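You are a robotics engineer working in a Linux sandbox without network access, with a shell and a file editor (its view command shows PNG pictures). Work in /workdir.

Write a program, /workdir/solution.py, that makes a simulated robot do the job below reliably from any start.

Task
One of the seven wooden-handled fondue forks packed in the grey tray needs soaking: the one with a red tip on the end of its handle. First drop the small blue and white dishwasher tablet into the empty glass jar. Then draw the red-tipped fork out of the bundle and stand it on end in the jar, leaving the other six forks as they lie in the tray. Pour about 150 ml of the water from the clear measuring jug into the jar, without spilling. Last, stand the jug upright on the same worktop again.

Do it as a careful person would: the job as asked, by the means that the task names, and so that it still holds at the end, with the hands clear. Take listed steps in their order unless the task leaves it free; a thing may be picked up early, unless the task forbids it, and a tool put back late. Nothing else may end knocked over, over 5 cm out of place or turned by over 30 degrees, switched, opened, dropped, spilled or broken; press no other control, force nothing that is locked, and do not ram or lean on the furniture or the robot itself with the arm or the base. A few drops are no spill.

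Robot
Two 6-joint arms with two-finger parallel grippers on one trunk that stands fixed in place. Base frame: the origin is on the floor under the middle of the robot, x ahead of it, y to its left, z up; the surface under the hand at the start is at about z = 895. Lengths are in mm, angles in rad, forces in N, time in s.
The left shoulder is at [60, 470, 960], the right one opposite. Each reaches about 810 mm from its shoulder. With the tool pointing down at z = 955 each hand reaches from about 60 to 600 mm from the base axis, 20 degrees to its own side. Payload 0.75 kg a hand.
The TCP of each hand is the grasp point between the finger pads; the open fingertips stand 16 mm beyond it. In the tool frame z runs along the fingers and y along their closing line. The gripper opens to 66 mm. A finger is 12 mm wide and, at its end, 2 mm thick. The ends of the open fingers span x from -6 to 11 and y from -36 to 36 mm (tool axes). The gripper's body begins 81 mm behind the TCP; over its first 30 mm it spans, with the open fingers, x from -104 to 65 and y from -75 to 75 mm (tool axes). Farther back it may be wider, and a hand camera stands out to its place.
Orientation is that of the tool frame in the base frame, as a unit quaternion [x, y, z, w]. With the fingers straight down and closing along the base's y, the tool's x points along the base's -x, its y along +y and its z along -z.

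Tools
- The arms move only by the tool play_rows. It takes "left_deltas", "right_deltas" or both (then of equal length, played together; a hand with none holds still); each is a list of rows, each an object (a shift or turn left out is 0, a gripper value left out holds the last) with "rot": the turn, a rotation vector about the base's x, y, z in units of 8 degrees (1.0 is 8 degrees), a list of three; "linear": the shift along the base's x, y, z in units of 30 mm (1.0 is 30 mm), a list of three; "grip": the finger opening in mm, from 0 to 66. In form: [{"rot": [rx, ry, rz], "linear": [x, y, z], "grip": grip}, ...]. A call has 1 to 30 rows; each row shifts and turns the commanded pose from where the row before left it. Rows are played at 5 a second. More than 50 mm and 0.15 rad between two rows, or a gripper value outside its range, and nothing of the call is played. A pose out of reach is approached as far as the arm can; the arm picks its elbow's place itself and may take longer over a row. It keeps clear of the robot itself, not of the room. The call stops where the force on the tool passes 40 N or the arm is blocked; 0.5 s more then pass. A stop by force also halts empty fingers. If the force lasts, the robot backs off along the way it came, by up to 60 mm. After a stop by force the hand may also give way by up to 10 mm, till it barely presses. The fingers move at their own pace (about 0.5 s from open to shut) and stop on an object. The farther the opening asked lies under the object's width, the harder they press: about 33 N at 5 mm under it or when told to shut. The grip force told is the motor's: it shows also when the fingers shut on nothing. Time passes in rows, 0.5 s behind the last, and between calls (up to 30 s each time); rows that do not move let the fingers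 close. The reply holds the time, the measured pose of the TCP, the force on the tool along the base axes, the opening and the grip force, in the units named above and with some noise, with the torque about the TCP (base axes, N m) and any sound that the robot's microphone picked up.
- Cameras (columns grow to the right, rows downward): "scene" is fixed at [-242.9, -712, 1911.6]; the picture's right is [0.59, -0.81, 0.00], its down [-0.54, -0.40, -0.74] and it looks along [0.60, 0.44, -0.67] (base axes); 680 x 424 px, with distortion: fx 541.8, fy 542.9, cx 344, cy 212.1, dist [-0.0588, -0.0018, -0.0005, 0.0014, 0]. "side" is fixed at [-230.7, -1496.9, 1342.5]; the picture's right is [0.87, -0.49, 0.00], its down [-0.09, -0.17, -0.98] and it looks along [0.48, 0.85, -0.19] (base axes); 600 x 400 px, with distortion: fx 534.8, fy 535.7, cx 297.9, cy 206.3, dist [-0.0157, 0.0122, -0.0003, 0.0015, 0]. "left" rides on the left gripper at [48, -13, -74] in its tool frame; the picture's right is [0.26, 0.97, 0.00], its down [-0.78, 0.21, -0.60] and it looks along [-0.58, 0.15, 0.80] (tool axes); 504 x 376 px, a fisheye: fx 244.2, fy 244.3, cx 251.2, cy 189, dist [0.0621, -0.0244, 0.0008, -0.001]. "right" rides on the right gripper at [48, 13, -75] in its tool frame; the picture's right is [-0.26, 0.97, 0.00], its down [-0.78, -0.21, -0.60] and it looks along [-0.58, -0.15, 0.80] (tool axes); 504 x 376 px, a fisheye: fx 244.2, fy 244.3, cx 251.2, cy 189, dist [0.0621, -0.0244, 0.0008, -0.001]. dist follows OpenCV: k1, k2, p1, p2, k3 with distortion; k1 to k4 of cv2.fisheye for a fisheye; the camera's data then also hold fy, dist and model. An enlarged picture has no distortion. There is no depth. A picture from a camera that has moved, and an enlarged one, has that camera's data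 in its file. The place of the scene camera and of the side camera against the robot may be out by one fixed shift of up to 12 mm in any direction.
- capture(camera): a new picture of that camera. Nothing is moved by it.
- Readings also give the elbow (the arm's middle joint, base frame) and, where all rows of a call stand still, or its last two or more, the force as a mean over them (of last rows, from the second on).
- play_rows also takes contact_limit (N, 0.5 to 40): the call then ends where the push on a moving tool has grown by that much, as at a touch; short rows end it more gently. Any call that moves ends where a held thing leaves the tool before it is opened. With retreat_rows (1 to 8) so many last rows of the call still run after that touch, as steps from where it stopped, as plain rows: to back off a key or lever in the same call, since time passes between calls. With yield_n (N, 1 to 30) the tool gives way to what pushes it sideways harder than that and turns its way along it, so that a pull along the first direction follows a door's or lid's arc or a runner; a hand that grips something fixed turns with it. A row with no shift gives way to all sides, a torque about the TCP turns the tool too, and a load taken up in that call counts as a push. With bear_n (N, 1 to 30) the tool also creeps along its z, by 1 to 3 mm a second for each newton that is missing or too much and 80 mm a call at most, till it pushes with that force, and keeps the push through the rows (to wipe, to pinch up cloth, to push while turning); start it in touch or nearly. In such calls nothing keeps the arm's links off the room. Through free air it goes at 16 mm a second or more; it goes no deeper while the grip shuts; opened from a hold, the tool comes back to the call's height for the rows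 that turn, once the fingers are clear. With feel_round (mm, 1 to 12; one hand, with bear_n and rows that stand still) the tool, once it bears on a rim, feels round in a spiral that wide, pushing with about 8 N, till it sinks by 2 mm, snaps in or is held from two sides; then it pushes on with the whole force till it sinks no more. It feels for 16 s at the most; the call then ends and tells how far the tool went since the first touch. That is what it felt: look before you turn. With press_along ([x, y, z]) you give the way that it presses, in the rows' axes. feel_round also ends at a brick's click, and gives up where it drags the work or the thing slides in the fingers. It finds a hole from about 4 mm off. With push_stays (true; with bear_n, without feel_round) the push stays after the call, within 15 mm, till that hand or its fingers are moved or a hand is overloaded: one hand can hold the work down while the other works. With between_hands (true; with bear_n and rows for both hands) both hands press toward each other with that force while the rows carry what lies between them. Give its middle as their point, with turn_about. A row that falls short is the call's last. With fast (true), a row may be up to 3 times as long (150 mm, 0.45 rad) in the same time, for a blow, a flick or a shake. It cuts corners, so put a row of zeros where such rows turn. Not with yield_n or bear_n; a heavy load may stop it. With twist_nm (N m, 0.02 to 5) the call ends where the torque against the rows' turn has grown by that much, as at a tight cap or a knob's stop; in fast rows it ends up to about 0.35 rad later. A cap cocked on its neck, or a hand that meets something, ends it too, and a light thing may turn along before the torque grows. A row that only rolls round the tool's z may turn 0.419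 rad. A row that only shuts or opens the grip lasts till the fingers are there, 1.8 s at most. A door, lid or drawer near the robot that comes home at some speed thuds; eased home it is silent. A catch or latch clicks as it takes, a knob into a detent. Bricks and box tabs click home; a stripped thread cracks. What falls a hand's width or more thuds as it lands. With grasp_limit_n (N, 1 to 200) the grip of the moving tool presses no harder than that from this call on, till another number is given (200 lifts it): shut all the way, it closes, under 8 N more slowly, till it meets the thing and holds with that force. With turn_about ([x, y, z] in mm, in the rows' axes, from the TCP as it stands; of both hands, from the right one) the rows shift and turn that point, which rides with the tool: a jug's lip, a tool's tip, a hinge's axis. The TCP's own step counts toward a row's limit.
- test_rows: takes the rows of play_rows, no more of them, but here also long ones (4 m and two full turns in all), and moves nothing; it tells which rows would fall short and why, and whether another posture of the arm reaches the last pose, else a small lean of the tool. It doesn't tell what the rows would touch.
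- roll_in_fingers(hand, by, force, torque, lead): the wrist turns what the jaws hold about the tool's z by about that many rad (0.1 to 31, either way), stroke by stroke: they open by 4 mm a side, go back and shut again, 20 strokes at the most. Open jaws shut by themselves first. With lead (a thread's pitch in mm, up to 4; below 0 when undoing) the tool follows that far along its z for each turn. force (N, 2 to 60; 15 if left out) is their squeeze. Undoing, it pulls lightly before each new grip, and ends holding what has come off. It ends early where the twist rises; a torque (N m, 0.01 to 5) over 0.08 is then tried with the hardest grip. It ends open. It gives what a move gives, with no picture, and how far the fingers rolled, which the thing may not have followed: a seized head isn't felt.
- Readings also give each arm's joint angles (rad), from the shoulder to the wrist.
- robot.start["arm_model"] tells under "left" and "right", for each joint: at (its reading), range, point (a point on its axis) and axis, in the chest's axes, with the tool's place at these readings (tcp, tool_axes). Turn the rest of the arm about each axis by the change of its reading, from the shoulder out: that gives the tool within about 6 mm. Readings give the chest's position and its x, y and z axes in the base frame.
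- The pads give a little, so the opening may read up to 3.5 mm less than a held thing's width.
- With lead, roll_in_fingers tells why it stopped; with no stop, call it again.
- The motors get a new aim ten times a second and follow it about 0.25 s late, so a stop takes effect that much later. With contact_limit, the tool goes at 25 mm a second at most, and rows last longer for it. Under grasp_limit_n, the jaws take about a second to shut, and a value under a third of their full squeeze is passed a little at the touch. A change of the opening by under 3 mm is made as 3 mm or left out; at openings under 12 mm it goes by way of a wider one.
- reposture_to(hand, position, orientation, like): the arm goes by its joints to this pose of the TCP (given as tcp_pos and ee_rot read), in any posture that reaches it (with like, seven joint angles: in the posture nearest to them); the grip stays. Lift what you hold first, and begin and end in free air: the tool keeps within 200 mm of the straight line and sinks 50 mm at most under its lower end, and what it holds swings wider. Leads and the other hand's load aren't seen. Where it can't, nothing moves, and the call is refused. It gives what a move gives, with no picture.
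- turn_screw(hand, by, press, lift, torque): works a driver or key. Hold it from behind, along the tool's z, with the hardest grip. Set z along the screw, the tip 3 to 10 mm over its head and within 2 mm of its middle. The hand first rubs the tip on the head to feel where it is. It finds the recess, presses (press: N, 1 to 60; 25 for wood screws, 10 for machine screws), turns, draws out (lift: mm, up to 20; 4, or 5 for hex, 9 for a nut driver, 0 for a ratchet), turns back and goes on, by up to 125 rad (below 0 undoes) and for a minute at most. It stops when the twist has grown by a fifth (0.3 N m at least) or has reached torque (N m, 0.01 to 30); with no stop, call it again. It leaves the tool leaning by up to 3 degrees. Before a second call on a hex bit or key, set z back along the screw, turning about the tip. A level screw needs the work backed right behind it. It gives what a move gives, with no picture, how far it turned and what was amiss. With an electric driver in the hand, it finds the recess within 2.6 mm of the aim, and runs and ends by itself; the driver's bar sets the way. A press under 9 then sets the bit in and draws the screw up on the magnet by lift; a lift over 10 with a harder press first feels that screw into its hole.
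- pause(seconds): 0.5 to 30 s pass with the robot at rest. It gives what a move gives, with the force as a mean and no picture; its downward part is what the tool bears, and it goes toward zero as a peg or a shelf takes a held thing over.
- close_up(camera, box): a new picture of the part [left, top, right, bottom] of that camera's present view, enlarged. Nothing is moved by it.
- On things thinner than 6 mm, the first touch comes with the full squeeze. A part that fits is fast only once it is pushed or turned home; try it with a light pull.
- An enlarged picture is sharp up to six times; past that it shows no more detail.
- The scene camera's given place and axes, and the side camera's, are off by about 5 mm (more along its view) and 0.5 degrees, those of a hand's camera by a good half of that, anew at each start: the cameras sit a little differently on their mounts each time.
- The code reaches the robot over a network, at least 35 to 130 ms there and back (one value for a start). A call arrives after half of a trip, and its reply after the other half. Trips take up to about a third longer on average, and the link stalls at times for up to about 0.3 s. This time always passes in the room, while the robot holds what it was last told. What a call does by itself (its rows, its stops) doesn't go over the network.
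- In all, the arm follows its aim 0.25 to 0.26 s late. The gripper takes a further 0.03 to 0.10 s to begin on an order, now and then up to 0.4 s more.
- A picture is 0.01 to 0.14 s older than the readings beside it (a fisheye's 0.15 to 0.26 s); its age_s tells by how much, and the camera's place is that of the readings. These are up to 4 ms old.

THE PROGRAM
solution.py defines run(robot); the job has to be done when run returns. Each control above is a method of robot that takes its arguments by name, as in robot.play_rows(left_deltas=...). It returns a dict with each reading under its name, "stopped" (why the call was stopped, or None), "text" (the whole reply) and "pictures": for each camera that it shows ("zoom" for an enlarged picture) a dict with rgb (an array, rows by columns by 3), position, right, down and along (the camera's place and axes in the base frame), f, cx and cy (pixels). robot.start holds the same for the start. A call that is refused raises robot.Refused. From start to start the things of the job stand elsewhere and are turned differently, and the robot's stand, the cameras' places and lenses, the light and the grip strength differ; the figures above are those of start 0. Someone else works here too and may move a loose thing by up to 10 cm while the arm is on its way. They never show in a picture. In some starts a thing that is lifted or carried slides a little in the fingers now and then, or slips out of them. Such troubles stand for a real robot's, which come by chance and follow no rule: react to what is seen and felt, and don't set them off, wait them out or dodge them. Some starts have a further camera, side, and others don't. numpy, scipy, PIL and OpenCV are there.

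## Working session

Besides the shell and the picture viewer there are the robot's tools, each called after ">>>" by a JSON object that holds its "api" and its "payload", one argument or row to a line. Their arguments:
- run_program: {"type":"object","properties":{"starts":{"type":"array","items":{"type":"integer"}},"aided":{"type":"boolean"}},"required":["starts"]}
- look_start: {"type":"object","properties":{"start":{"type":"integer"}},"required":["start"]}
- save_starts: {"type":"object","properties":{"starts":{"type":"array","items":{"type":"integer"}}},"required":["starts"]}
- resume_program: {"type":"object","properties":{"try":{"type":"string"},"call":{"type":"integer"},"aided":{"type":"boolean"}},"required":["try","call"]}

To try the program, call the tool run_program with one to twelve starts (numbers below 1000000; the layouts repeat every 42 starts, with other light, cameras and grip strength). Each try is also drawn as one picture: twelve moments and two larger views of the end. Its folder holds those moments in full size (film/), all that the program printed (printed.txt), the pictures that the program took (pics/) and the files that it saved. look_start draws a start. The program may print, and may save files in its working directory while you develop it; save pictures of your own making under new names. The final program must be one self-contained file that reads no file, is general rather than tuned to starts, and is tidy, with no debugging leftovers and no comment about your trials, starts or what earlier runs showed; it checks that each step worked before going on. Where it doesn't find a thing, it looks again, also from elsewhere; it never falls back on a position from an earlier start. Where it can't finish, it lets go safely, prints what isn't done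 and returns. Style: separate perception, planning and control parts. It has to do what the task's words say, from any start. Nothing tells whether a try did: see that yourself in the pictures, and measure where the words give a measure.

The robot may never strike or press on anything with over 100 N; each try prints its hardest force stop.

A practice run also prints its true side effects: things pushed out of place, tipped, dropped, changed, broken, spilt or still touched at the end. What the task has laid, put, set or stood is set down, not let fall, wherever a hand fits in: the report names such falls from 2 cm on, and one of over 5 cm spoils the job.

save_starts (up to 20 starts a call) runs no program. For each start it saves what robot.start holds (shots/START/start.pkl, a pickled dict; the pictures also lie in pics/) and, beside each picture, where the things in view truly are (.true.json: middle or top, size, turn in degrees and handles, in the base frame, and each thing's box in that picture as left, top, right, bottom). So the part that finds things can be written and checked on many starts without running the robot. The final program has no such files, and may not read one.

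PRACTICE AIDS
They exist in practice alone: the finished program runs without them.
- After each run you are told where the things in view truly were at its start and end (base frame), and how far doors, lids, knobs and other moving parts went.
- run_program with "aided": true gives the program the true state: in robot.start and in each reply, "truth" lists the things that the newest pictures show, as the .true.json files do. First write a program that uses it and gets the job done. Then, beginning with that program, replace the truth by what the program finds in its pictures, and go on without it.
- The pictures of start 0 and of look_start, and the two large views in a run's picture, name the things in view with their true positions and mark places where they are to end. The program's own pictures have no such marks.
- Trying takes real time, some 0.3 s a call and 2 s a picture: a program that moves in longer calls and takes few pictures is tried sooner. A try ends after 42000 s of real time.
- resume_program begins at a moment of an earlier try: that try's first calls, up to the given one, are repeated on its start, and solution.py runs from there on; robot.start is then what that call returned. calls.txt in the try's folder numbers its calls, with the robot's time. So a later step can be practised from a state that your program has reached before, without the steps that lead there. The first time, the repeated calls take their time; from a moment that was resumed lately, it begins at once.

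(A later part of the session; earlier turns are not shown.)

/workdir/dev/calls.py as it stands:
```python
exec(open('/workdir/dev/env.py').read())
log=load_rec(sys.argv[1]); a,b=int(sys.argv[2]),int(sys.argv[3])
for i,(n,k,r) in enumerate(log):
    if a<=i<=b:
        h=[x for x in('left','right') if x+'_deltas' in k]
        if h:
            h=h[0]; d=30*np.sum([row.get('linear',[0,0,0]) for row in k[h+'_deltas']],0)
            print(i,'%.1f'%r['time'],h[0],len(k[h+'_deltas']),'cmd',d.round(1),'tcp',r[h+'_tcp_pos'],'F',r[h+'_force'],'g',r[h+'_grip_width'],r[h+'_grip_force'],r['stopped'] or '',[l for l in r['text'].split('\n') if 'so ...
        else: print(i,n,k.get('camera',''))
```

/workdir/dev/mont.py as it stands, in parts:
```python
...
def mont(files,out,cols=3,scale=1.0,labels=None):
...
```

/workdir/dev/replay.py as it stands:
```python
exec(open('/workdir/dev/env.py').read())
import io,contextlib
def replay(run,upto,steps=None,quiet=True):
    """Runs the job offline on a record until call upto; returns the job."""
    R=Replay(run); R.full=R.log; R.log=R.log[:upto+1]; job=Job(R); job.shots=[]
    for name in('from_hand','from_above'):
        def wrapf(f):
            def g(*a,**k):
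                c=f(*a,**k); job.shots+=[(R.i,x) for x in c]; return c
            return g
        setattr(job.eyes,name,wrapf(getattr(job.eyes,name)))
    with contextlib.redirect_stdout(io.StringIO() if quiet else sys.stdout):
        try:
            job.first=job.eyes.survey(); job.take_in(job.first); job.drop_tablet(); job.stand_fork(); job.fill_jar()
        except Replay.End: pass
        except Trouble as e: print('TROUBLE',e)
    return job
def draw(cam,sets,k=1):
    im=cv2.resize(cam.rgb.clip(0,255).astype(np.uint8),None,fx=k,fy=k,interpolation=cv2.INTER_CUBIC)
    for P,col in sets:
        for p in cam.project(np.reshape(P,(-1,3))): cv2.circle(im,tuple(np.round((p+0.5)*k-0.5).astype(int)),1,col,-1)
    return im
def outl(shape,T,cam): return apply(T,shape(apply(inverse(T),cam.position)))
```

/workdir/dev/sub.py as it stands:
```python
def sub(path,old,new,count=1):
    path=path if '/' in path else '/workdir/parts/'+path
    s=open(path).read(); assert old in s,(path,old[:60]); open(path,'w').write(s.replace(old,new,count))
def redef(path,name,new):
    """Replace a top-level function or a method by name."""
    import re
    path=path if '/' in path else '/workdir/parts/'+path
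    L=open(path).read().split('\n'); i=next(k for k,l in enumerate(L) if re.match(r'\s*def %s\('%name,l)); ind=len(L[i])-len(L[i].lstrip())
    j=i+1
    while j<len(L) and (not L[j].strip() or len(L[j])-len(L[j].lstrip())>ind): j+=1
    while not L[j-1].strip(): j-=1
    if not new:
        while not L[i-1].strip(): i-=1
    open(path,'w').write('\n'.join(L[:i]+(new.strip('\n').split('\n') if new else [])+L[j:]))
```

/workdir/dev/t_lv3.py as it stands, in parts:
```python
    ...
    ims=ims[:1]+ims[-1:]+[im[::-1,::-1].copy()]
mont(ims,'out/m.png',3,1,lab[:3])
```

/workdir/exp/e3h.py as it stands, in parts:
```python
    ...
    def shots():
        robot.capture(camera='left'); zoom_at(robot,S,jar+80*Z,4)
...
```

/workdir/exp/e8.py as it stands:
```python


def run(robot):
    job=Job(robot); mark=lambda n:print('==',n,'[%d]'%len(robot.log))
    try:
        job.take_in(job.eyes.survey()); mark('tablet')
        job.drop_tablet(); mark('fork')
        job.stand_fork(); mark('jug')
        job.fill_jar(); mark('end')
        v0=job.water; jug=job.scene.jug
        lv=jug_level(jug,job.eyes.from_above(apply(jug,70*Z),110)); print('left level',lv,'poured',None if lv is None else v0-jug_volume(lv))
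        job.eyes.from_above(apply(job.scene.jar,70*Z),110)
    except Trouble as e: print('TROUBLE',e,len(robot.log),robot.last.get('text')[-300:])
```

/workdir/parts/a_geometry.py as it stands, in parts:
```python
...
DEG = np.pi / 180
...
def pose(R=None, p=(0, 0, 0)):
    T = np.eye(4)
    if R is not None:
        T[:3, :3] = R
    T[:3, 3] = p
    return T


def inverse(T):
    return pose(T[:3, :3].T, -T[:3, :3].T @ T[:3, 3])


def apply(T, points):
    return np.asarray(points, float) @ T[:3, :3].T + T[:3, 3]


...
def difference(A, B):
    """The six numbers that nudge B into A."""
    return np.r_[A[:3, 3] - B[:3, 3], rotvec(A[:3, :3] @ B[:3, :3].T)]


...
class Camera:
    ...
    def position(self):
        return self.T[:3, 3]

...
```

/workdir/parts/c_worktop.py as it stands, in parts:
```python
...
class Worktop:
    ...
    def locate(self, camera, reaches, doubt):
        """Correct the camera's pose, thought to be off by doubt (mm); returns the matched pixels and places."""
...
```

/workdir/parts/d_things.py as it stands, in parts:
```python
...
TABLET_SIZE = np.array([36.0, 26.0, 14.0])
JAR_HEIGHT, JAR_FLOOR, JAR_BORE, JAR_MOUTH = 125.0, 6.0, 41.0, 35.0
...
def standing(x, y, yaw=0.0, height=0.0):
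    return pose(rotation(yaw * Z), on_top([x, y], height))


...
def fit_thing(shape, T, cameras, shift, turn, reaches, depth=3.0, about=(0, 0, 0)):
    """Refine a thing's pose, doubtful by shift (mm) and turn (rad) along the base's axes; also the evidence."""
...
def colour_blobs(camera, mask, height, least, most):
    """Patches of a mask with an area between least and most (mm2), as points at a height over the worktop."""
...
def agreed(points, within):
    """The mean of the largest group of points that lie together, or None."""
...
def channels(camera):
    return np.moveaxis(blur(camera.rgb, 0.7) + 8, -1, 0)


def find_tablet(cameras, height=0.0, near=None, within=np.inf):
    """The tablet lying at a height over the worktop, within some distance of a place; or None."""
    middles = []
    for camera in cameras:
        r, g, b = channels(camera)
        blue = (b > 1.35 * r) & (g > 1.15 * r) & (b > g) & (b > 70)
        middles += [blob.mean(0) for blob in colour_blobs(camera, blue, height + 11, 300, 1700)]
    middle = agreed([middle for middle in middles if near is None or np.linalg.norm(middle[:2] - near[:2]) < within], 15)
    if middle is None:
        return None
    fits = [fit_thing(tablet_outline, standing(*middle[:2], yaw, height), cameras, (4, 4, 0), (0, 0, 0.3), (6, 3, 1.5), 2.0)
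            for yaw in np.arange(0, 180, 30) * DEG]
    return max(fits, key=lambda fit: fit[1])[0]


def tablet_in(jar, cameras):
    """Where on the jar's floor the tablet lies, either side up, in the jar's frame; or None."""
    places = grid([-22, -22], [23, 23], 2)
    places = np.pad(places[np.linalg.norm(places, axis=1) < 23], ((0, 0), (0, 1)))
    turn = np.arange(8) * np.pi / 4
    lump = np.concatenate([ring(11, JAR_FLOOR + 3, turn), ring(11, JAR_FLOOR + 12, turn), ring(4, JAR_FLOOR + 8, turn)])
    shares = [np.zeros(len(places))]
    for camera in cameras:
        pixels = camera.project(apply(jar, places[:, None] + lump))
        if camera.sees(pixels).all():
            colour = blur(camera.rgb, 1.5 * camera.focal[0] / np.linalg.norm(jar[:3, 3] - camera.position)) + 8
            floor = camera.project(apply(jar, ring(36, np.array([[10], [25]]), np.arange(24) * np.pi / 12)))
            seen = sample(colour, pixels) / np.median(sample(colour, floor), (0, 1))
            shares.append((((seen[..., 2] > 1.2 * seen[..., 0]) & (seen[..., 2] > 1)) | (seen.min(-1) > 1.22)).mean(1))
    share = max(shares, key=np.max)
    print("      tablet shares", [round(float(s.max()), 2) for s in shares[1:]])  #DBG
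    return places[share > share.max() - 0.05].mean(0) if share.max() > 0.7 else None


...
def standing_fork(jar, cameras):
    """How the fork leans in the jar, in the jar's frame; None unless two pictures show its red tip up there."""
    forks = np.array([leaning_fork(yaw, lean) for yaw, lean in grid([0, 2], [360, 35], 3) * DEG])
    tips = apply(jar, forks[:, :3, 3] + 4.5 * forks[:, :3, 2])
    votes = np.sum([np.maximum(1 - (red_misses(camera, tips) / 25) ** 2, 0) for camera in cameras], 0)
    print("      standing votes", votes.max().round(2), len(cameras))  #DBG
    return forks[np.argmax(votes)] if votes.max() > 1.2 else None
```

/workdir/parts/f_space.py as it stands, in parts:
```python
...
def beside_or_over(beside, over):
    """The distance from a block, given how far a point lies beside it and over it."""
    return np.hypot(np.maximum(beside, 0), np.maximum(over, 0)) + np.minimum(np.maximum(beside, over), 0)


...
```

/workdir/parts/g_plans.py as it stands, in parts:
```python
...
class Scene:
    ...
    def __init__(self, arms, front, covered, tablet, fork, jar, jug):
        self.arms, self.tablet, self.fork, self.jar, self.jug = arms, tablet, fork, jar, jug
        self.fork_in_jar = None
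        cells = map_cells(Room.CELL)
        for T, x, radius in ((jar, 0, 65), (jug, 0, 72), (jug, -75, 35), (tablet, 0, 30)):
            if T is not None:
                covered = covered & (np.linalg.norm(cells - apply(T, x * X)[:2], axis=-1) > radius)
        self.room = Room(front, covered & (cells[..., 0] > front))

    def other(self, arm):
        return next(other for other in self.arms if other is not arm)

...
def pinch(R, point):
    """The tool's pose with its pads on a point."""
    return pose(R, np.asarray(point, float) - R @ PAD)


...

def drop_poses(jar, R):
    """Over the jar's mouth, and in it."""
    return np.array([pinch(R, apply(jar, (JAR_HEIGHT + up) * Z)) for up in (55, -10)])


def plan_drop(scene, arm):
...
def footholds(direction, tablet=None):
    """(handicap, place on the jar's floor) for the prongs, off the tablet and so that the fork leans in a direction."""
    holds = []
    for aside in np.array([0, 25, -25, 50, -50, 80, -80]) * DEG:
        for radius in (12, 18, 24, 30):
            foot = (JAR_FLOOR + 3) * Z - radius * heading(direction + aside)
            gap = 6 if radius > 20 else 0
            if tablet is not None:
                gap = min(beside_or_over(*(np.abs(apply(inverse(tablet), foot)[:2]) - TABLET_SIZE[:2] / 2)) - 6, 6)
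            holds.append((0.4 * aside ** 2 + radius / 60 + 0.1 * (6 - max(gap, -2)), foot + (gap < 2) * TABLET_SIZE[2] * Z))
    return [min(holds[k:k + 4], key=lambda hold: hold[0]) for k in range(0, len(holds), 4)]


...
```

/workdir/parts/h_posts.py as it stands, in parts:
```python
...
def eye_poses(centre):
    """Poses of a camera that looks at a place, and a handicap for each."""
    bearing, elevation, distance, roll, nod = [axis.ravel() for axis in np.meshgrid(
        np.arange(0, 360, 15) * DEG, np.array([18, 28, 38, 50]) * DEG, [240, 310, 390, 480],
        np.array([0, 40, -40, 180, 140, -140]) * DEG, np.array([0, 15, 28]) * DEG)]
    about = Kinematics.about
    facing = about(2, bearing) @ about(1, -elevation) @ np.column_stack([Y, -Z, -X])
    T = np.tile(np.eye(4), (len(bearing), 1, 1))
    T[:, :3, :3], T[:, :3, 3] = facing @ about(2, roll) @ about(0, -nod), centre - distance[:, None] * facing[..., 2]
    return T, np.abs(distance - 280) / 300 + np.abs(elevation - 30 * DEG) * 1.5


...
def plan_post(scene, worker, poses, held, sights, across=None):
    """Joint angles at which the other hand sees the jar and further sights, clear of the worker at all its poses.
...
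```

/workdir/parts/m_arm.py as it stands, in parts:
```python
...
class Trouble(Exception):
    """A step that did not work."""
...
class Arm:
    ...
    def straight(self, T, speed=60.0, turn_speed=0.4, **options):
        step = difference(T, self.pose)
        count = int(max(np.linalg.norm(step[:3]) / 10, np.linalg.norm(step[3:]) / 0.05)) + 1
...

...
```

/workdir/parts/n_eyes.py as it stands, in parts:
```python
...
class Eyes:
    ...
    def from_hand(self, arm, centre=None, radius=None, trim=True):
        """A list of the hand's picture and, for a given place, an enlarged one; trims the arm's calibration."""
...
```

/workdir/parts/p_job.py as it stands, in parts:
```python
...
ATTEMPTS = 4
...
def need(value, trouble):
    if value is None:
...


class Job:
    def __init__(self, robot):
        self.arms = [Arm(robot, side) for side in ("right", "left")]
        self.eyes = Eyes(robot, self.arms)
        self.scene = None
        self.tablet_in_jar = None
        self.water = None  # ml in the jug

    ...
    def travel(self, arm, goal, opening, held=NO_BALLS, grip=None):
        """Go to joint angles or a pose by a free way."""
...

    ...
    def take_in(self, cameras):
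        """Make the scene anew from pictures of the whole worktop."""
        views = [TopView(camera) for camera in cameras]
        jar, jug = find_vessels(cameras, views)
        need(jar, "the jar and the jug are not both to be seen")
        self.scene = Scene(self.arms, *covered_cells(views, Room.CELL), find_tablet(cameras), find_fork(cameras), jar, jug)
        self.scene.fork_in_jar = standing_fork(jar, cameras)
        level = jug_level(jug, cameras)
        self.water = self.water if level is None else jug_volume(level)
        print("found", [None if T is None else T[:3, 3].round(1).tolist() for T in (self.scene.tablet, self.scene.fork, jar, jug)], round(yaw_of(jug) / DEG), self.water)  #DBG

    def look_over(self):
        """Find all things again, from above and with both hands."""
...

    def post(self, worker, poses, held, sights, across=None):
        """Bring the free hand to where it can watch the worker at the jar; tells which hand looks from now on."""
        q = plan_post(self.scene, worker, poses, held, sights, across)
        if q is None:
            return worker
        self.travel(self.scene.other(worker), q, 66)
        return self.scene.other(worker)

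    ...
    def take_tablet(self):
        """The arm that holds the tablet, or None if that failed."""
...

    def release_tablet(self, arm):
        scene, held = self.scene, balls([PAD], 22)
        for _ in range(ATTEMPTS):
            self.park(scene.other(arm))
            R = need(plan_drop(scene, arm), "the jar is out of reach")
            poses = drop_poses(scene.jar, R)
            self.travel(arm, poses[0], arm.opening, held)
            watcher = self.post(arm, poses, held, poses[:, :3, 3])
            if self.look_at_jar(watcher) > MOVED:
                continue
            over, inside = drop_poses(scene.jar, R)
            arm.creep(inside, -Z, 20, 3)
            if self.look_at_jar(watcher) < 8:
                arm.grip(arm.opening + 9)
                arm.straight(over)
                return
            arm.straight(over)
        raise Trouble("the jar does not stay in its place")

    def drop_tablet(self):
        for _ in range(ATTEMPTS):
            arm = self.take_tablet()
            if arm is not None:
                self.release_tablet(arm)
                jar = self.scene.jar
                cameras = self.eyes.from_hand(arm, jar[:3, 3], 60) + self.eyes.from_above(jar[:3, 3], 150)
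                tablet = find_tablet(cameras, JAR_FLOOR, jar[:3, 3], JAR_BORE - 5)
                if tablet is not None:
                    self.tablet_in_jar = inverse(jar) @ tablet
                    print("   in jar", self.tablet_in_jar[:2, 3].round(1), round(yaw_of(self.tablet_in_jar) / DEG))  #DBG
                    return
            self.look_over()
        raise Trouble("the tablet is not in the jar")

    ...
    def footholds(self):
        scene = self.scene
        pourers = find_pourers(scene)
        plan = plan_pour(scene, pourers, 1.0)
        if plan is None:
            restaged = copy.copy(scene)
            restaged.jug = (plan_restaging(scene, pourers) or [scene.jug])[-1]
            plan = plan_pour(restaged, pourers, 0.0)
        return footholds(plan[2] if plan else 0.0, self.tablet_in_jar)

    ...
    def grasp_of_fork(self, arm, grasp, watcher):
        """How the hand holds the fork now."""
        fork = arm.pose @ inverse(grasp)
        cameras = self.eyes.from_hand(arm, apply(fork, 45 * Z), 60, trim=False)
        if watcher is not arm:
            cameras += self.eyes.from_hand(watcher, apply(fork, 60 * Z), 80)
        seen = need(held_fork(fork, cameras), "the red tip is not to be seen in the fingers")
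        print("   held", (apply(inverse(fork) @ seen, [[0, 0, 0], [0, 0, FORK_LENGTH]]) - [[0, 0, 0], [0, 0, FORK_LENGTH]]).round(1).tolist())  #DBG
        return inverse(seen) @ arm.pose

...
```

```bash
cd /workdir; python3 - <<'E'
exec(open('/workdir/dev/sub.py').read())
sub('d_things.py','''    shares = [np.zeros(len(places))]
''','''    shares = []
''')
sub('d_things.py','''    share = max(shares, key=np.max)
    print("      tablet shares", [round(float(s.max()), 2) for s in shares[1:]])  #DBG
    return places[share > share.max() - 0.05].mean(0) if share.max() > 0.7 else None
''','''    print("      tablet shares", [round(float(s.max()), 2) for s in shares])  #DBG
    showing = [share for share in shares if share.max() > 0.7]
    if 2 * len(showing) <= len(shares):
        return None
    share = np.mean(showing, 0)
    return places[share > share.max() - 0.05].mean(0)
''')
redef('d_things.py','find_tablet','''
def find_tablet(cameras, near=None, within=np.inf):
    """The tablet on the worktop, within some distance of a place; or None."""
    middles = []
    for camera in cameras:
        r, g, b = channels(camera)
        blue = (b > 1.35 * r) & (g > 1.15 * r) & (b > g) & (b > 70)
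        middles += [blob.mean(0) for blob in colour_blobs(camera, blue, 11, 300, 1700)]
    middle = agreed([middle for middle in middles if near is None or np.linalg.norm(middle[:2] - near[:2]) < within], 15)
    if middle is None:
        return None
    fits = [fit_thing(tablet_outline, standing(*middle[:2], yaw), cameras, (4, 4, 0), (0, 0, 0.3), (6, 3, 1.5), 2.0)
            for yaw in np.arange(0, 180, 30) * DEG]
    return max(fits, key=lambda fit: fit[1])[0]
''')
redef('g_plans.py','drop_poses','''
def drop_poses(jar, R):
    """Over the jar's mouth, and in it; leaning fingers reach past the middle, so that they stay off the rim."""
    return np.array([pinch(R, apply(jar, (JAR_HEIGHT + up) * Z) + R[:, 2] * [8, 8, 0]) for up in (55, -3)])
''')
sub('g_plans.py','''                gap = min(beside_or_over(*(np.abs(apply(inverse(tablet), foot)[:2]) - TABLET_SIZE[:2] / 2)) - 6, 6)''',
'''                gap = min(np.linalg.norm((foot - tablet)[:2]) - TABLET_SIZE[0] / 2 - 6, 6)''')
sub('h_posts.py','[240, 310, 390, 480]','[240, 310, 390, 480, 600]')
p='p_job.py'
redef(p,'post','''
    def post(self, worker, poses, held, sights, across=None):
        """Bring the free hand to where it can watch the worker at the jar; returns its arm."""
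        q = need(plan_post(self.scene, worker, poses, held, sights, across), "the jar cannot be watched from anywhere")
        self.travel(self.scene.other(worker), q, 66)
        return self.scene.other(worker)
''')
sub(p,'''        self.scene.fork_in_jar = standing_fork(jar, cameras)
''','''        self.scene.tablet_in_jar, self.scene.fork_in_jar = tablet_in(jar, cameras), standing_fork(jar, cameras)
''')
sub(p,'''        self.tablet_in_jar = None
''','')
sub('g_plans.py','self.fork_in_jar = None','self.tablet_in_jar = self.fork_in_jar = None')
sub(p,'0.0, self.tablet_in_jar)','0.0, scene.tablet_in_jar)')
sub(p,'''                arm.straight(over)
                return
''','''                arm.straight(over)
                return tablet_in(scene.jar, self.eyes.from_hand(watcher, apply(scene.jar, 30 * Z), 70))
''')
sub(p,'''    def release_tablet(self, arm):
''','''    def release_tablet(self, arm):
        """Let go of the tablet in the jar's mouth; tells where it then lies in the jar, or None."""
''')
redef(p,'drop_tablet','''
    def drop_tablet(self):
        for _ in range(ATTEMPTS):
            arm = self.take_tablet()
            self.scene.tablet_in_jar = None if arm is None else self.release_tablet(arm)
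            if self.scene.tablet_in_jar is None:
                self.look_over()
            if self.scene.tablet_in_jar is not None:
                print("   in jar", self.scene.tablet_in_jar.round(1))  #DBG
                return
        raise Trouble("the tablet is not in the jar")
''')
sub(p,'''        if watcher is not arm:
            cameras += self.eyes.from_hand(watcher, apply(fork, 60 * Z), 80)
''','''        cameras += self.eyes.from_hand(watcher, apply(fork, 60 * Z), 80)
''')
E
sed -i "s/robot.last.get('text')\[-300:\]/robot.last.get('stopped')/" exp/e8.py; dev/build.sh exp/e8.py dev/rec.py
```

```text
2071 solution.py
```

>>> {"api": "run_program", "payload": {
  "starts": [500,5]
}}

```text
start 500: the program ran to its end; ended at 715 s after 401 calls; force stops 0; side effects: none; picture: runs/022_start500/film.png
truly, at the start (base frame, mm): dishwasher tablet middle [322.0, 4.0, 902.0], turned -81.0 degrees; empty jar middle [387.0, 147.0, 957.0], turned 0.0 degrees; fondue fork middle [320.0, -178.0, 916.0], turned -90.0 degrees; empty jar top [387.0, 147.0, 901.0], turned 0.0 degrees; measuring jug middle [503.0, -125.0, 965.0], turned 152.0 degrees; right worktop top [430.0, -300.0, 895.0], turned -90.0 degrees; fondue fork middle [299.0, -178.0, 916.0], turned -90.0 degrees; fondue fork middle [341.0, -178.0, 916.0], turned -90.0 degrees; thermometer button middle [316.0, -632.0, 917.0], slid to -0.0 (shut 0.0, open 5.0); probe thermometer middle [352.0, -731.0, 904.0], turned -160.0 degrees; kettle switch middle [553.0, -488.0, 933.0], turned to 0.0 degrees (shut 0.0, open 14.0); kettle lid middle [651.0, -435.0, 1110.0], turned to -0.0 degrees (shut 0.0, open 82.0); tap spout middle [605.0, 640.0, 1033.0], turned to 0.0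 degrees (shut -25.0, open 55.0); fork tray middle [320.0, -181.0, 910.0], turned 0.0 degrees; kettle middle [650.0, -463.0, 1009.0], turned -90.0 degrees; top utensil drawer middle [445.0, -555.0, 796.0], slid to 0.0 (shut 0.0, open 410.0)
truly, at the end (base frame, mm): dishwasher tablet middle [392.0, 146.0, 914.0], turned -163.0 degrees; empty jar middle [387.0, 147.0, 957.0], turned 0.0 degrees; fondue fork middle [393.0, 123.0, 1011.0], turned 81.0 degrees; empty jar top [387.0, 147.0, 901.0], turned 0.0 degrees; measuring jug middle [443.0, 18.0, 965.0], turned -167.0 degrees; right worktop top [430.0, -300.0, 895.0], turned -90.0 degrees; fondue fork middle [290.0, -170.0, 916.0], turned -89.0 degrees; fondue fork middle [342.0, -171.0, 916.0], turned -90.0 degrees; thermometer button middle [316.0, -632.0, 917.0], slid to -0.0 (shut 0.0, open 5.0); probe thermometer middle [352.0, -731.0, 904.0], turned -160.0 degrees; cooker front left knob middle [230.0, -920.0, 857.0], turned to 180.0 degrees (shut 180.0, open 0.0)
truly, parts that move: thermometer button slides from 0 (shut) to 5 (open) mm: -0 at the start, -0 to -0 on the way, -0 at the end; kettle switch turns from 0 (shut) to 14 (open) degrees: 0 at the start, 0 to 0 on the way, 0 at the end; kettle lid turns from 0 (shut) to 82 (open) degrees: -0 at the start, -0 to -0 on the way, -0 at the end; tap spout turns from -25 (shut) to 55 (open) degrees: 0 at the start, 0 to 0 on the way, 0 at the end; top utensil drawer slides from 0 (shut) to 410 (open) mm: 0 at the start, 0 to 0 on the way, 0 at the end; cooker front left knob turns from 180 (shut) to 0 (open) degrees: 180 at the start, 180 to 180 on the way, 180 at the end; kitchen tap lever turns from 0 (shut) to 32 (open) degrees: -0 at the start,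 -0 to -0 on the way, -0 at the end; top cutlery drawer slides from 0 (shut) to 410 (open) mm: 0 at the start, 0 to 0 on the way, 0 at the end
tablet shares [1.0, 0.92, 0.88, 0.92, 0.79]
      standing votes 0.0 10
      levels [53.1 54.8]
found [[391.6, 153.4, 895.0], [315.4, -47.3, 930.2], [387.3, 146.5, 895.0], [482.0, -114.9, 895.0]] 152 264.19741094045474
   fork over left 45 [ 0.19 -3.06  0.36  0.    0.   -0.01] [ -0.4  54.5 -44.9] [ 2.74 -2.74  7.23]
   fork down left 45 [-0.08  0.48 -0.52  0.   -0.    0.  ] [-0.1 19.2 -2.1] [ 3.02 -3.03  6.44]
   fork shut left 45 [ 0.52  1.65  0.21 -0.    0.   -0.01] [-0.3  2.5  1.7] [  6.6  -14.34  12.41]
   opening 8.8
   held [[-0.1, -1.3, 1.8], [-1.1, 6.8, 1.6]]
      refind [(1.26, [-0.3, 4.1])]
   down [ 0.7  0.1 -0. ] prongs [ 3.5 11.9 23. ]
      standing votes 2.98 3
   stands [ -4. -83. 227.]
== jug [227]
   restage right [ 31. -34. 128.] [421.95258628   5.05028515] -160 [227]
   jug right 1.23 [ 0.4 -0.2  0.   0.   0.  -0.4]
   jug right 1.16 [-0.5 -0.1  0.   0.   0.  -0. ]
   jug right 1.04 [ 0.1 -0.   0.   0.   0.   0. ]
   opening 5.5
   held right 1.03 [ 1.9 -5.5  1.  -1.2 -0.4 -6.9] tilt 1.1
   held right 1.09 [-0.1 -0.2 -1.6 -0.2  0.4  0.7] tilt 0.3
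   down 3.3996648548353505
   held right 1.12 [ 0.1  0.6  0.2  0.2 -0.  -0.1] tilt 0.3
   jug right 1.11 [ 0.7  0.7  0.   0.   0.  -0.3]
   pour left [-86.   6.  85.] 240 [281]
   jug left 0.95 [ 0.5 -2.2  0.   0.   0.   6. ]
   jug left 0.94 [ 0.7  0.5  0.   0.   0.  -0.8]
   jug left 1.01 [ 1.  -0.9  0.   0.   0.  -2.5]
   opening 9.4
   held left 0.77 [-5.2 -1.7  0.  -2.7  2.2  1.4] tilt 3.4
   post right [-267.  -68.  223.]
      refind [(1.08, [-0.3, -4.8]), (1.08, [-0.3, -4.8])]
   held left 0.78 [-0.9  0.7 -6.   0.1  1.7  6.2] tilt 30.9
   held right 1.08 [-5.9 -1.1 -6.8 -1.5  2.9 -4.6] tilt 32.2
   held left 0.8 [ 5.1  0.7  2.7 -1.3 -1.   8.6] tilt 46.0
   held right 1.07 [-2.3  1.  -2.9 -0.2  1.7  2.5] tilt 48.7
   held left 0.85 [ 5.1  3.   5.2  0.8 -1.6  2.3] tilt 54.2
   held right 1.08 [ 2.6  0.2  0.2 -0.2 -1.7  1. ] tilt 53.9
      refind [(1.11, [0.5, 0.1])]
   water 264.19741094045474 ready 55.76633146293228 end 75.92476741579557 [348]
   read tilt 75.41392217052048 lip [ 3.6  6.5 22.4]
   held right 1.02 [-2.9 -2.9  3.7 -0.2  2.5  3.5] tilt 77.9
   held left 0.91 [2.7 1.8 5.6 0.4 0.5 2.5] tilt 1.0
   held left 0.89 [ 2.3  4.3 -1.8  6.9 -2.7 -2.6] tilt 7.7
   down 1.6705283668885613
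   held left 0.89 [ 5.4  1.3 -0.2  2.4 -3.5 -6.8] tilt 4.3
   jug left 0.97 [-3.  -0.6  0.   0.   0.  -3.7]
== end [400]
      levels [26.7]
left level 26.666453982461597 poured 147.11828979787984

start 5: the program ran to its end; ended at 481 s after 274 calls; force stops 0; side effects: none; picture: runs/022_start5/film.png
truly, at the start (base frame, mm): dishwasher tablet middle [302.0, 8.0, 902.0], turned -87.0 degrees; empty jar middle [440.0, -12.0, 957.0], turned -103.0 degrees; fondue fork middle [370.0, -265.0, 916.0], turned -90.0 degrees; empty jar top [440.0, -12.0, 901.0], turned -103.0 degrees; measuring jug middle [593.0, -184.0, 965.0], turned -9.0 degrees; right worktop top [480.0, -250.0, 895.0], turned -90.0 degrees; fondue fork middle [349.0, -265.0, 916.0], turned -90.0 degrees; fondue fork middle [391.0, -265.0, 916.0], turned -90.0 degrees; thermometer button middle [366.0, -582.0, 917.0], slid to -0.0 (shut 0.0, open 5.0); probe thermometer middle [402.0, -681.0, 904.0], turned -160.0 degrees; fork tray middle [370.0, -268.0, 910.0], turned 0.0 degrees; fondue fork middle [307.0, -265.0, 916.0], turned -90.0 degrees; fondue fork middle [328.0, -265.0, 916.0], turned -90.0 degrees; fondue fork middle [412.0, -265.0, 916.0], turned -90.0 degrees; fondue fork middle [433.0, -265.0, 916.0], turned -90.0 degrees; kettle switch middle [603.0, -438.0, 933.0], turned to 0.0 degrees (shut 0.0, open 14.0)
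truly, at the end (base frame, mm): dishwasher tablet middle [428.0, -26.0, 919.0], turned -44.0 degrees; empty jar middle [440.0, -12.0, 957.0], turned -103.0 degrees; fondue fork middle [458.0, -30.0, 1008.0], turned 135.0 degrees; empty jar top [440.0, -12.0, 901.0], turned -103.0 degrees; measuring jug middle [595.0, -184.0, 965.0], turned -10.0 degrees; right worktop top [480.0, -250.0, 895.0], turned -90.0 degrees; fondue fork middle [349.0, -265.0, 916.0], turned -90.0 degrees; fondue fork middle [391.0, -265.0, 916.0], turned -90.0 degrees; thermometer button middle [366.0, -582.0, 917.0], slid to -0.0 (shut 0.0, open 5.0); probe thermometer middle [402.0, -681.0, 904.0], turned -160.0 degrees; cooker front left knob middle [280.0, -870.0, 857.0], turned to 180.0 degrees (shut 180.0, open 0.0); cooker back left knob middle [280.0, -974.0, 857.0], turned to 180.0 degrees (shut 180.0, open 0.0)
truly, parts that move: thermometer button slides from 0 (shut) to 5 (open) mm: -0 at the start, -0 to -0 on the way, -0 at the end; kettle switch turns from 0 (shut) to 14 (open) degrees: 0 at the start, 0 to 0 on the way, 0 at the end; cooker front left knob turns from 180 (shut) to 0 (open) degrees: 180 at the start, 180 to 180 on the way, 180 at the end; cooker back left knob turns from 180 (shut) to 0 (open) degrees: 180 at the start, 180 to 180 on the way, 180 at the end; tap spout turns from -25 (shut) to 55 (open) degrees: 0 at the start, 0 to 0 on the way, 0 at the end; kettle lid turns from 0 (shut) to 82 (open) degrees: -0 at the start, -0 to -0 on the way, -0 at the end; top cutlery drawer slides from 0 (shut) to 410 (open) mm: 0 at the start, 0 to 0 on the way, 0 at the end; compost bucket handle turns from 0 (shut) to 170 (open) degrees: -0 at the start, -0 to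 -0 on the way, -0 at the end
2 43.6 45.4 43.6 44.8 45.3]
found [[301.5, 6.5, 895.0], [369.9, -139.3, 932.1], [441.4, -11.4, 895.0], [617.7, -187.6, 895.0]] -9 215.41606593948575
== tablet [25]
   tablet right 26.0 [2.6 2.8]
   tablet right 26.0 [ 0.1 -0.2]
   at [ 0.2 -0.7 -0.4] [ -5.6 -16.4  -0.1]
   opening 25.6
      refind [(1.16, [-1.0, -2.1])]
      refind [(1.07, [-0.2, 0.9]), (1.07, [-0.2, 0.9]), (0.66, [-72.8, -127.3])]
      tablet shares [0.38, 0.33]
      tablet shares [1.0, 1.0, 0.96, 1.0, 0.75, 0.75, 0.46]
      standing votes 0.09 12
      levels [45.2 44.  44.  45.1 44.5]
found [[436.6, -16.3, 895.0], [369.8, -139.3, 932.2], [441.2, -11.5, 895.0], [617.5, -187.6, 895.0]] -9 212.39198980342982
   in jar [-10.1  -9.9   0. ]
== fork [97]
   fork over right 75 [ 0.06  0.27 -1.83  0.    0.   -0.  ] [ -0.6  55.1 -43.1] [3.28 3.43 6.82]
   fork down right 75 [-0.31  1.84  0.27 -0.    0.    0.  ] [-0.7 17.8 -0.1] [2.77 3.35 6.61]
   fork shut right 75 [-0.04  1.06  0.05  0.    0.   -0.  ] [-0.1  0.8  0.8] [-6.02 -6.91  4.08]
   opening 8.8
   held [[0.8, -2.2, 2.5], [0.8, 5.4, 2.4]]
      refind [(1.23, [-0.1, -0.5])]
   down [ 1.4 -0.4  0.7] prongs [-12.   20.7  10.2]
      standing votes 2.97 3
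   stands [ 45. -69. 227.]
== jug [156]
   pour right [-85.   6.  89.] 330 [156]
   jug right 1.11 [ 2.7  4.4  0.   0.   0.  -0.8]
   jug right 1.0 [-0.7 -0.7  0.   0.   0.   0.4]
   jug right 0.88 [ 2.1 -1.   0.   0.   0.  -3. ]
   opening 8.3
   held right 0.99 [ 4.5  0.9  2.5  2.4 -3.  -1.3] tilt 4.0
   post left [105. 181. 190.]
      refind [(1.25, [-0.6, -0.1])]
   held right 1.02 [-2.8 -3.1  2.2 -1.1  0.4  1.4] tilt 29.6
   held left 1.34 [-7.3 -6.8 -0.6 -3.9  3.5  1.9] tilt 33.0
   held right 0.95 [ 4.7  3.2  3.2  2.6 -3.1 -0.3] tilt 47.5
   held left 1.37 [-0.4  1.3  0.1  0.3 -0.1  1.2] tilt 50.5
   held right 0.9 [ 1.   0.2  0.7  0.1 -0.2 -1.2] tilt 58.3
   held left 1.34 [-0.4  0.6  0.8 -0.5  0.1  0.3] tilt 58.6
      refind [(1.1, [-0.3, -0.3])]
   water 212.39198980342982 ready 59.19641811661098 end 80.50140281338484 [222]
   read tilt 80.03575192058044 lip [-7.3  4.4 20.8]
   held left 1.33 [-0.4 -0.7 -0.1  0.1 -0.1 -0.1] tilt 80.0
   held right 0.92 [ 4.4  1.3  1.9  2.2 -3.  -0.8] tilt 2.8
   held right 0.93 [-0.7 -0.6 -0.4 -0.   0.1  0.2] tilt 0.2
   down 2.665555462994803
   held right 0.89 [ 5.1  2.  -2.4  0.9 -3.7  1.7] tilt 4.2
   jug right 1.16 [ 4.1  3.4  0.   0.   0.  -1.5]
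== end [273]
      levels [16.2]
left level 16.184478185471782 poured 150.03651716029816
```

```bash
cd /workdir
head -32 runs/022_start500/printed.txt | cut -c1-160
```

```text
      tablet shares [0.12, 0.0, 0.0, 0.0, 0.0]
      standing votes 0.42 10
      levels [53.5 54.4 53.9]
found [[320.0, 5.8, 895.0], [318.9, -53.0, 932.1], [387.1, 146.5, 895.0], [481.8, -115.0, 895.0]] 152 264.14573465397683
== tablet [23]
   tablet left 26.0 [ 0.8 -2.7]
   tablet left 26.0 [ 0.4 -0. ]
   at [ 0.6  0.1 -2. ] [  9.8 -25.    3.1]
   opening 25.6
      refind [(1.11, [0.1, 1.9])]
      refind [(1.03, [-0.1, -0.3]), (1.03, [-0.1, -0.3]), (0.72, [19.0, 50.2])]
      tablet shares [0.88, 0.92]
   in jar [ 6.4 14.4  0. ]
== fork [63]
   fork over left 45 [-0.3  -1.72 -1.65  0.01  0.   -0.  ] [  3.   55.2 -43.7] [-2.3   1.91  3.07]
   fork down left 45 [-0.06  0.73 -0.45  0.    0.   -0.  ] [ 0.6 19.8 -2.6] [ 2.72 -4.22  5.87]
   opening 16.6
      tablet shares [1.0, 0.92, 0.88, 0.96, 0.79]
      standing votes 0.06 10
      levels [53.4 54.2]
found [[391.6, 152.9, 895.0], [316.4, -48.1, 930.3], [387.2, 146.6, 895.0], [481.9, -115.0, 895.0]] 152 263.4287959327566
   fork over left 45 [ 0.13 -3.09  0.28  0.    0.   -0.01] [  0.4  54.7 -44. ] [ 2.01 -2.51  6.58]
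   fork down left 45 [-0.    0.33 -0.45  0.    0.   -0.  ] [ 1.1 19.6 -2.4] [ 2.3  -3.84  6.78]
   opening 16.6
      tablet shares [1.0, 0.92, 0.88, 0.92, 0.79]
      standing votes 0.0 10
      levels [53.1 54.8]
found [[391.6, 153.4, 895.0], [315.4, -47.3, 930.2], [387.3, 146.5, 895.0], [482.0, -114.9, 895.0]] 152 264.19741094045474
   fork over left 45 [ 0.19 -3.06  0.36  0.    0.   -0.01] [ -0.4  54.5 -44.9] [ 2.74 -2.74  7.23]
   fork down left 45 [-0.08  0.48 -0.52  0.   -0.    0.  ] [-0.1 19.2 -2.1] [ 3.02 -3.03  6.44]
   fork shut left 45 [ 0.52  1.65  0.21 -0.    0.   -0.01] [-0.3  2.5  1.7] [  6.6  -14.34  12.41]
   opening 8.8
```

View /workdir/runs/022_start500/film.png

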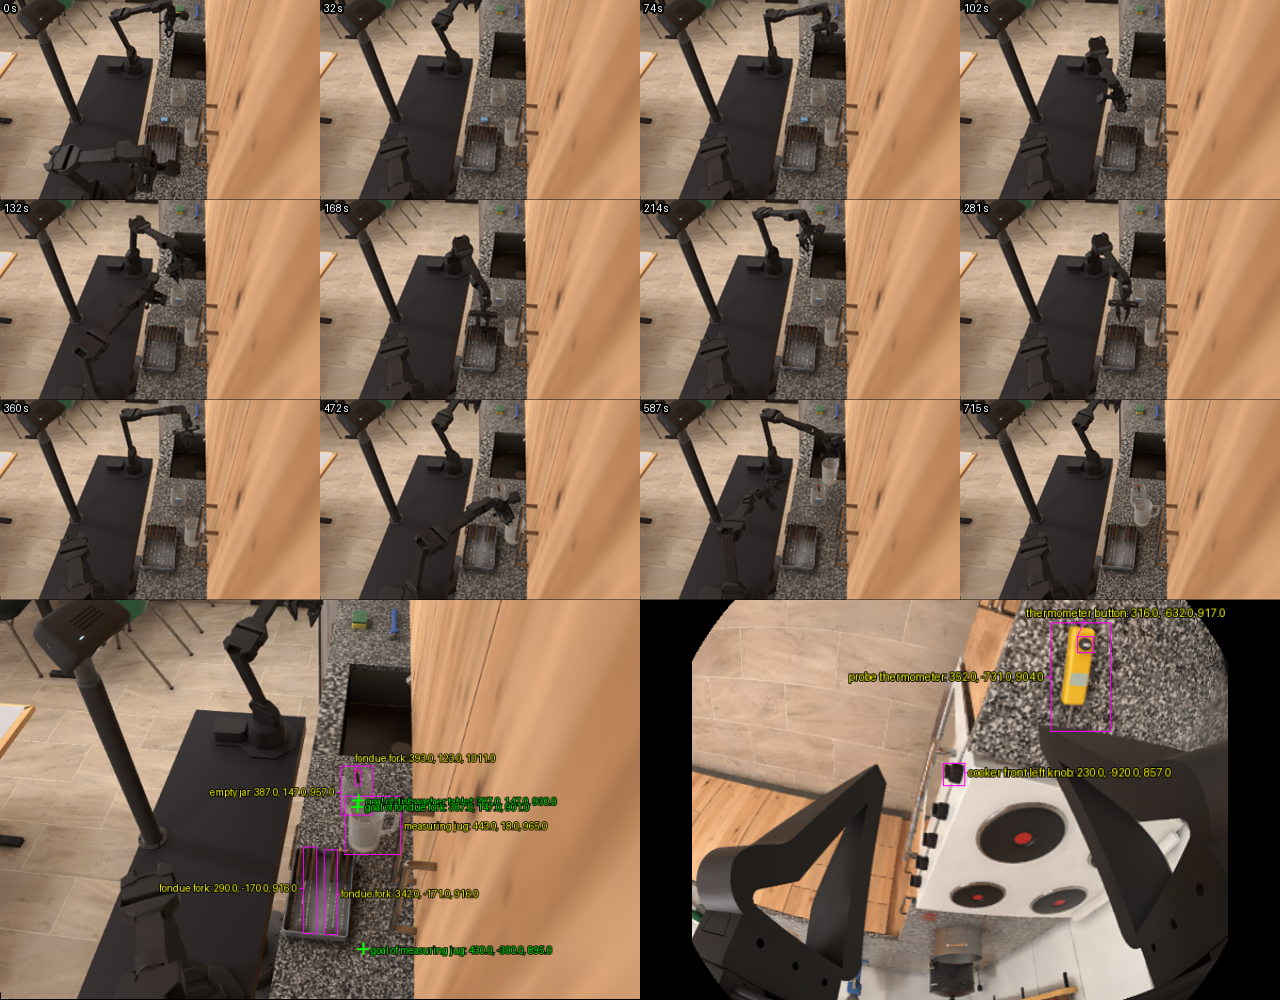

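```bash
cd /workdir; python3 dev/calls.py 022_start500 63 96 | grep -v "pause\|capture\|close_up" | cut -c1-130; cat > dev/t1.py <<'E'
exec(open('/workdir/dev/replay.py').read())
job=replay('022_start500',205); ims=[];lab=[]
for i,c in job.shots:
    if i>63 and not c.fisheye and c.position[2]<1100: ims.append(c.rgb.clip(0,255).astype(np.uint8)); lab.append(str(i))
mont([ims[k] for k in (1,5,6)],'out/m.png',3,1,[lab[k] for k in(1,5,6)]); print(lab)
E
python3 dev/t1.py
```

```text
63 139.4 r 17 cmd [ 169.8 -410.3   37.9] tcp [466.3, -418.0, 1124.3] F [10.7, 2.6, 2.1] g 66.0 0.1  
64 143.4 r 17 cmd [-293.6 -277.5   42.9] tcp [168.6, -701.8, 1175.3] F [4.5, -6.2, 4.1] g 66.0 0.1  
65 149.8 l 28 cmd [ -72.1 -201.9  -65. ] tcp [322.5, -50.2, 1021.3] F [3.1, -3.5, 8.2] g 16.6 0.1  
66 151.8 l 7 cmd [  5.5   2.7 -27.9] tcp [325.6, -49.4, 992.5] F [1.7, -3.1, 6.0] g 16.6 0.1  
70 156.3 l 10 cmd [ -2.7 -40.1 -20.3] tcp [323.6, -85.5, 966.6] F [-13.1, 20.4, -2.9] g 16.6 0.0  
71 157.3 l 2 cmd [  0.9   3.2 -11.6] tcp [323.7, -85.5, 960.8] F [2.4, -4.5, 6.6] g 16.6 0.0  
72 158.4 l 2 cmd [ 0.5  0.3 -7. ] tcp [324.6, -84.6, 952.0] F [2.8, -5.2, 6.6] g 16.6 0.1  
76 161.3 l 2 cmd [-0.4 -0.1 -5. ] tcp [325.2, -84.8, 948.8] F [2.7, -2.2, 6.9] g 16.6 0.1  
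77 162.4 l 2 cmd [-1.   0.2 -4.9] tcp [325.3, -84.4, 944.3] F [3.6, -3.5, 7.0] g 16.6 0.1  
78 163.4 l 2 cmd [-1.  -0.2 -4.9] tcp [324.0, -84.4, 941.2] F [-8.4, 13.1, 2.8] g 16.4 0.1  
79 164.4 l 2 cmd [ 0.4 -0.1 -5. ] tcp [324.9, -85.9, 940.2] F [3.0, -2.7, 10.5] g 16.6 0.0  
80 165.5 l 2 cmd [-0.2  1.8 -5.3] tcp [325.9, -86.0, 939.9] F [8.6, -9.7, 13.6] g 16.2 0.1  
81 166.5 l 2 cmd [-2.8  2.2 -2. ] tcp [325.2, -85.9, 939.8] F [8.8, -13.1, 12.2] g 16.2 0.1  
82 167.6 l 2 cmd [-1.1  1.4 -1.5] tcp [324.7, -85.5, 939.6] F [8.0, -12.2, 12.3] g 16.1 0.0  
83 169.4 l 6 cmd [ 1.6 -3.  32.5] tcp [321.8, -81.9, 939.9] F [0.4, -1.5, -3.1] g 16.4 0.0  
84 170.4 l 2 cmd [  3.2  -4.1 -16. ] tcp [322.4, -84.1, 939.0] F [-9.9, 15.6, 1.5] g 16.6 0.1  
85 173.4 l 12 cmd [ -4.8   3.9 109.6] tcp [321.7, -85.3, 1019.5] F [4.2, -4.8, -6.1] g 16.6 0.1  
86 177.8 l 18 cmd [ 93.2 422.2 133.5] tcp [419.0, 336.9, 1177.1] F [14.9, -2.0, 7.6] g 65.8 0.0  
87 182.1 l 18 cmd [-238.9  354.2  -10.5] tcp [176.4, 697.7, 1172.5] F [6.7, 11.5, 9.7] g 65.8 0.2  
90 186.4 r 17 cmd [151.1 373.1 -18.9] tcp [317.3, -325.7, 1162.8] F [-0.7, -2.2, 4.9] g 66.0 0.2  
93 190.3 r 8 cmd [83.5 -5.1  8.2] tcp [400.6, -329.2, 1170.0] F [-1.0, 1.4, 5.8] g 66.0 0.1  
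96 194.9 r 12 cmd [-75.2 254.3  -6.3] tcp [326.7, -75.4, 1158.3] F [-7.7, -16.7, -12.7] g 66.0 0.0  
['69', '75', '122', '129', '177', '184', '194']
```

View /workdir/out/m.png

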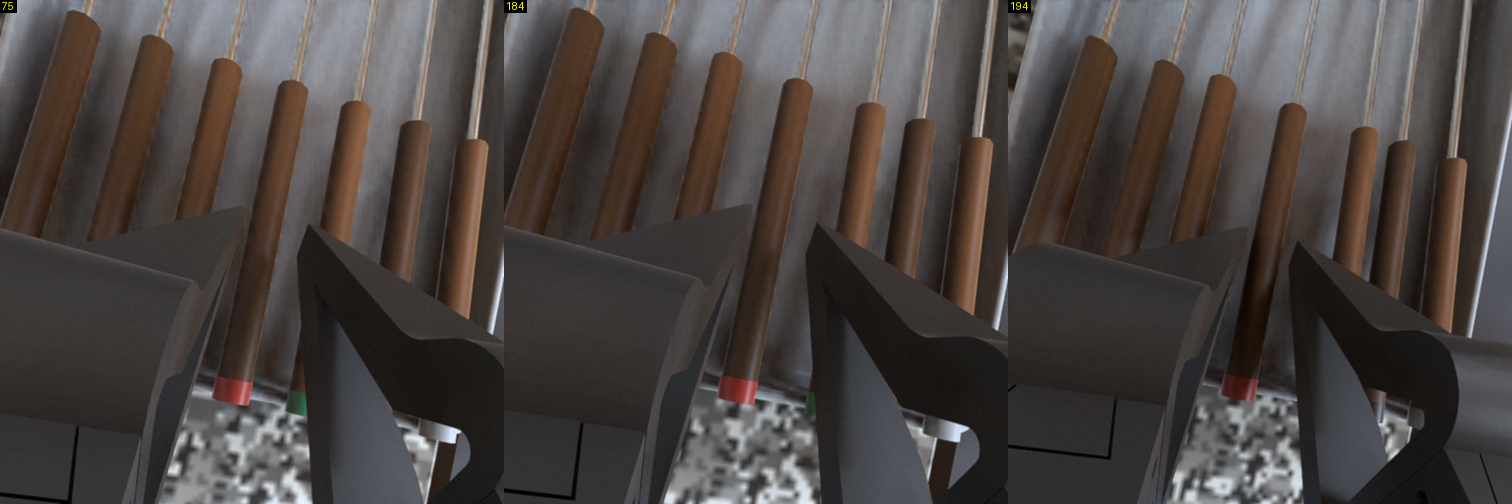

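```bash
cd /workdir; cat > dev/t1.py <<'E'
exec(open('/workdir/dev/replay.py').read())
run=sys.argv[1]; rows=[]
orig=Job.grasp_of_jug
def spy(self,arm,grasp,watcher):
    g=orig(self,arm,grasp,watcher); cams=[c for i,c in self.shots[-2:]]; seen=arm.pose@inverse(g); loc=None
    if watcher is arm:
        c=copy.copy(cams[0]); T0=c.T.copy(); r=self.eyes.worktop.locate(c,(25,6,3),12)
        if r: loc=(len(r[0]),(difference(inverse(seen)@c.T@inverse(T0)@seen,np.eye(4))*[1,1,1,57,57,57]).round(1))
    rows.append((self.eyes.robot.i,watcher is arm,loc,cams,seen)); return g
Job.grasp_of_jug=spy
job=replay(run,999); ims=[];lab=[]
for i,own,loc,cams,seen in rows: print(i,own,loc)
for k in map(int,sys.argv[2:]):
    i,own,loc,cams,seen=rows[k]; c=cams[1]; im=draw(c,[(outl(jug_outline,seen,c),(255,0,0))]); ims.append(im); lab.append(str(i))
mont(ims,'out/m.png',3,1,lab)
E
python3 dev/t1.py 022_start5 0 1 2 5 6 7;
```

```text
183 True (172, array([ 1. ,  0.8,  0.2,  0.3, -0. ,  0.2]))
196 True (157, array([-0.1, -0.5, -0.2, -0.1, -0. , -0.1]))
199 False None
204 True (154, array([-0.2,  0.1,  0.2, -0.1,  0. ,  0. ]))
207 False None
214 True (162, array([-0.2,  0.2,  0.7, -0.1, -0.1,  0. ]))
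217 False None
226 False None
239 True (172, array([ 0.5, -0.1, -0.8, -0.1, -0.1, -0.2]))
247 True (175, array([ 1.2,  0.6,  0.4,  0.2, -0.1,  0.1]))
262 True (153, array([ 1.1,  1.1,  0.2,  0.2, -0.1,  0.1]))
```

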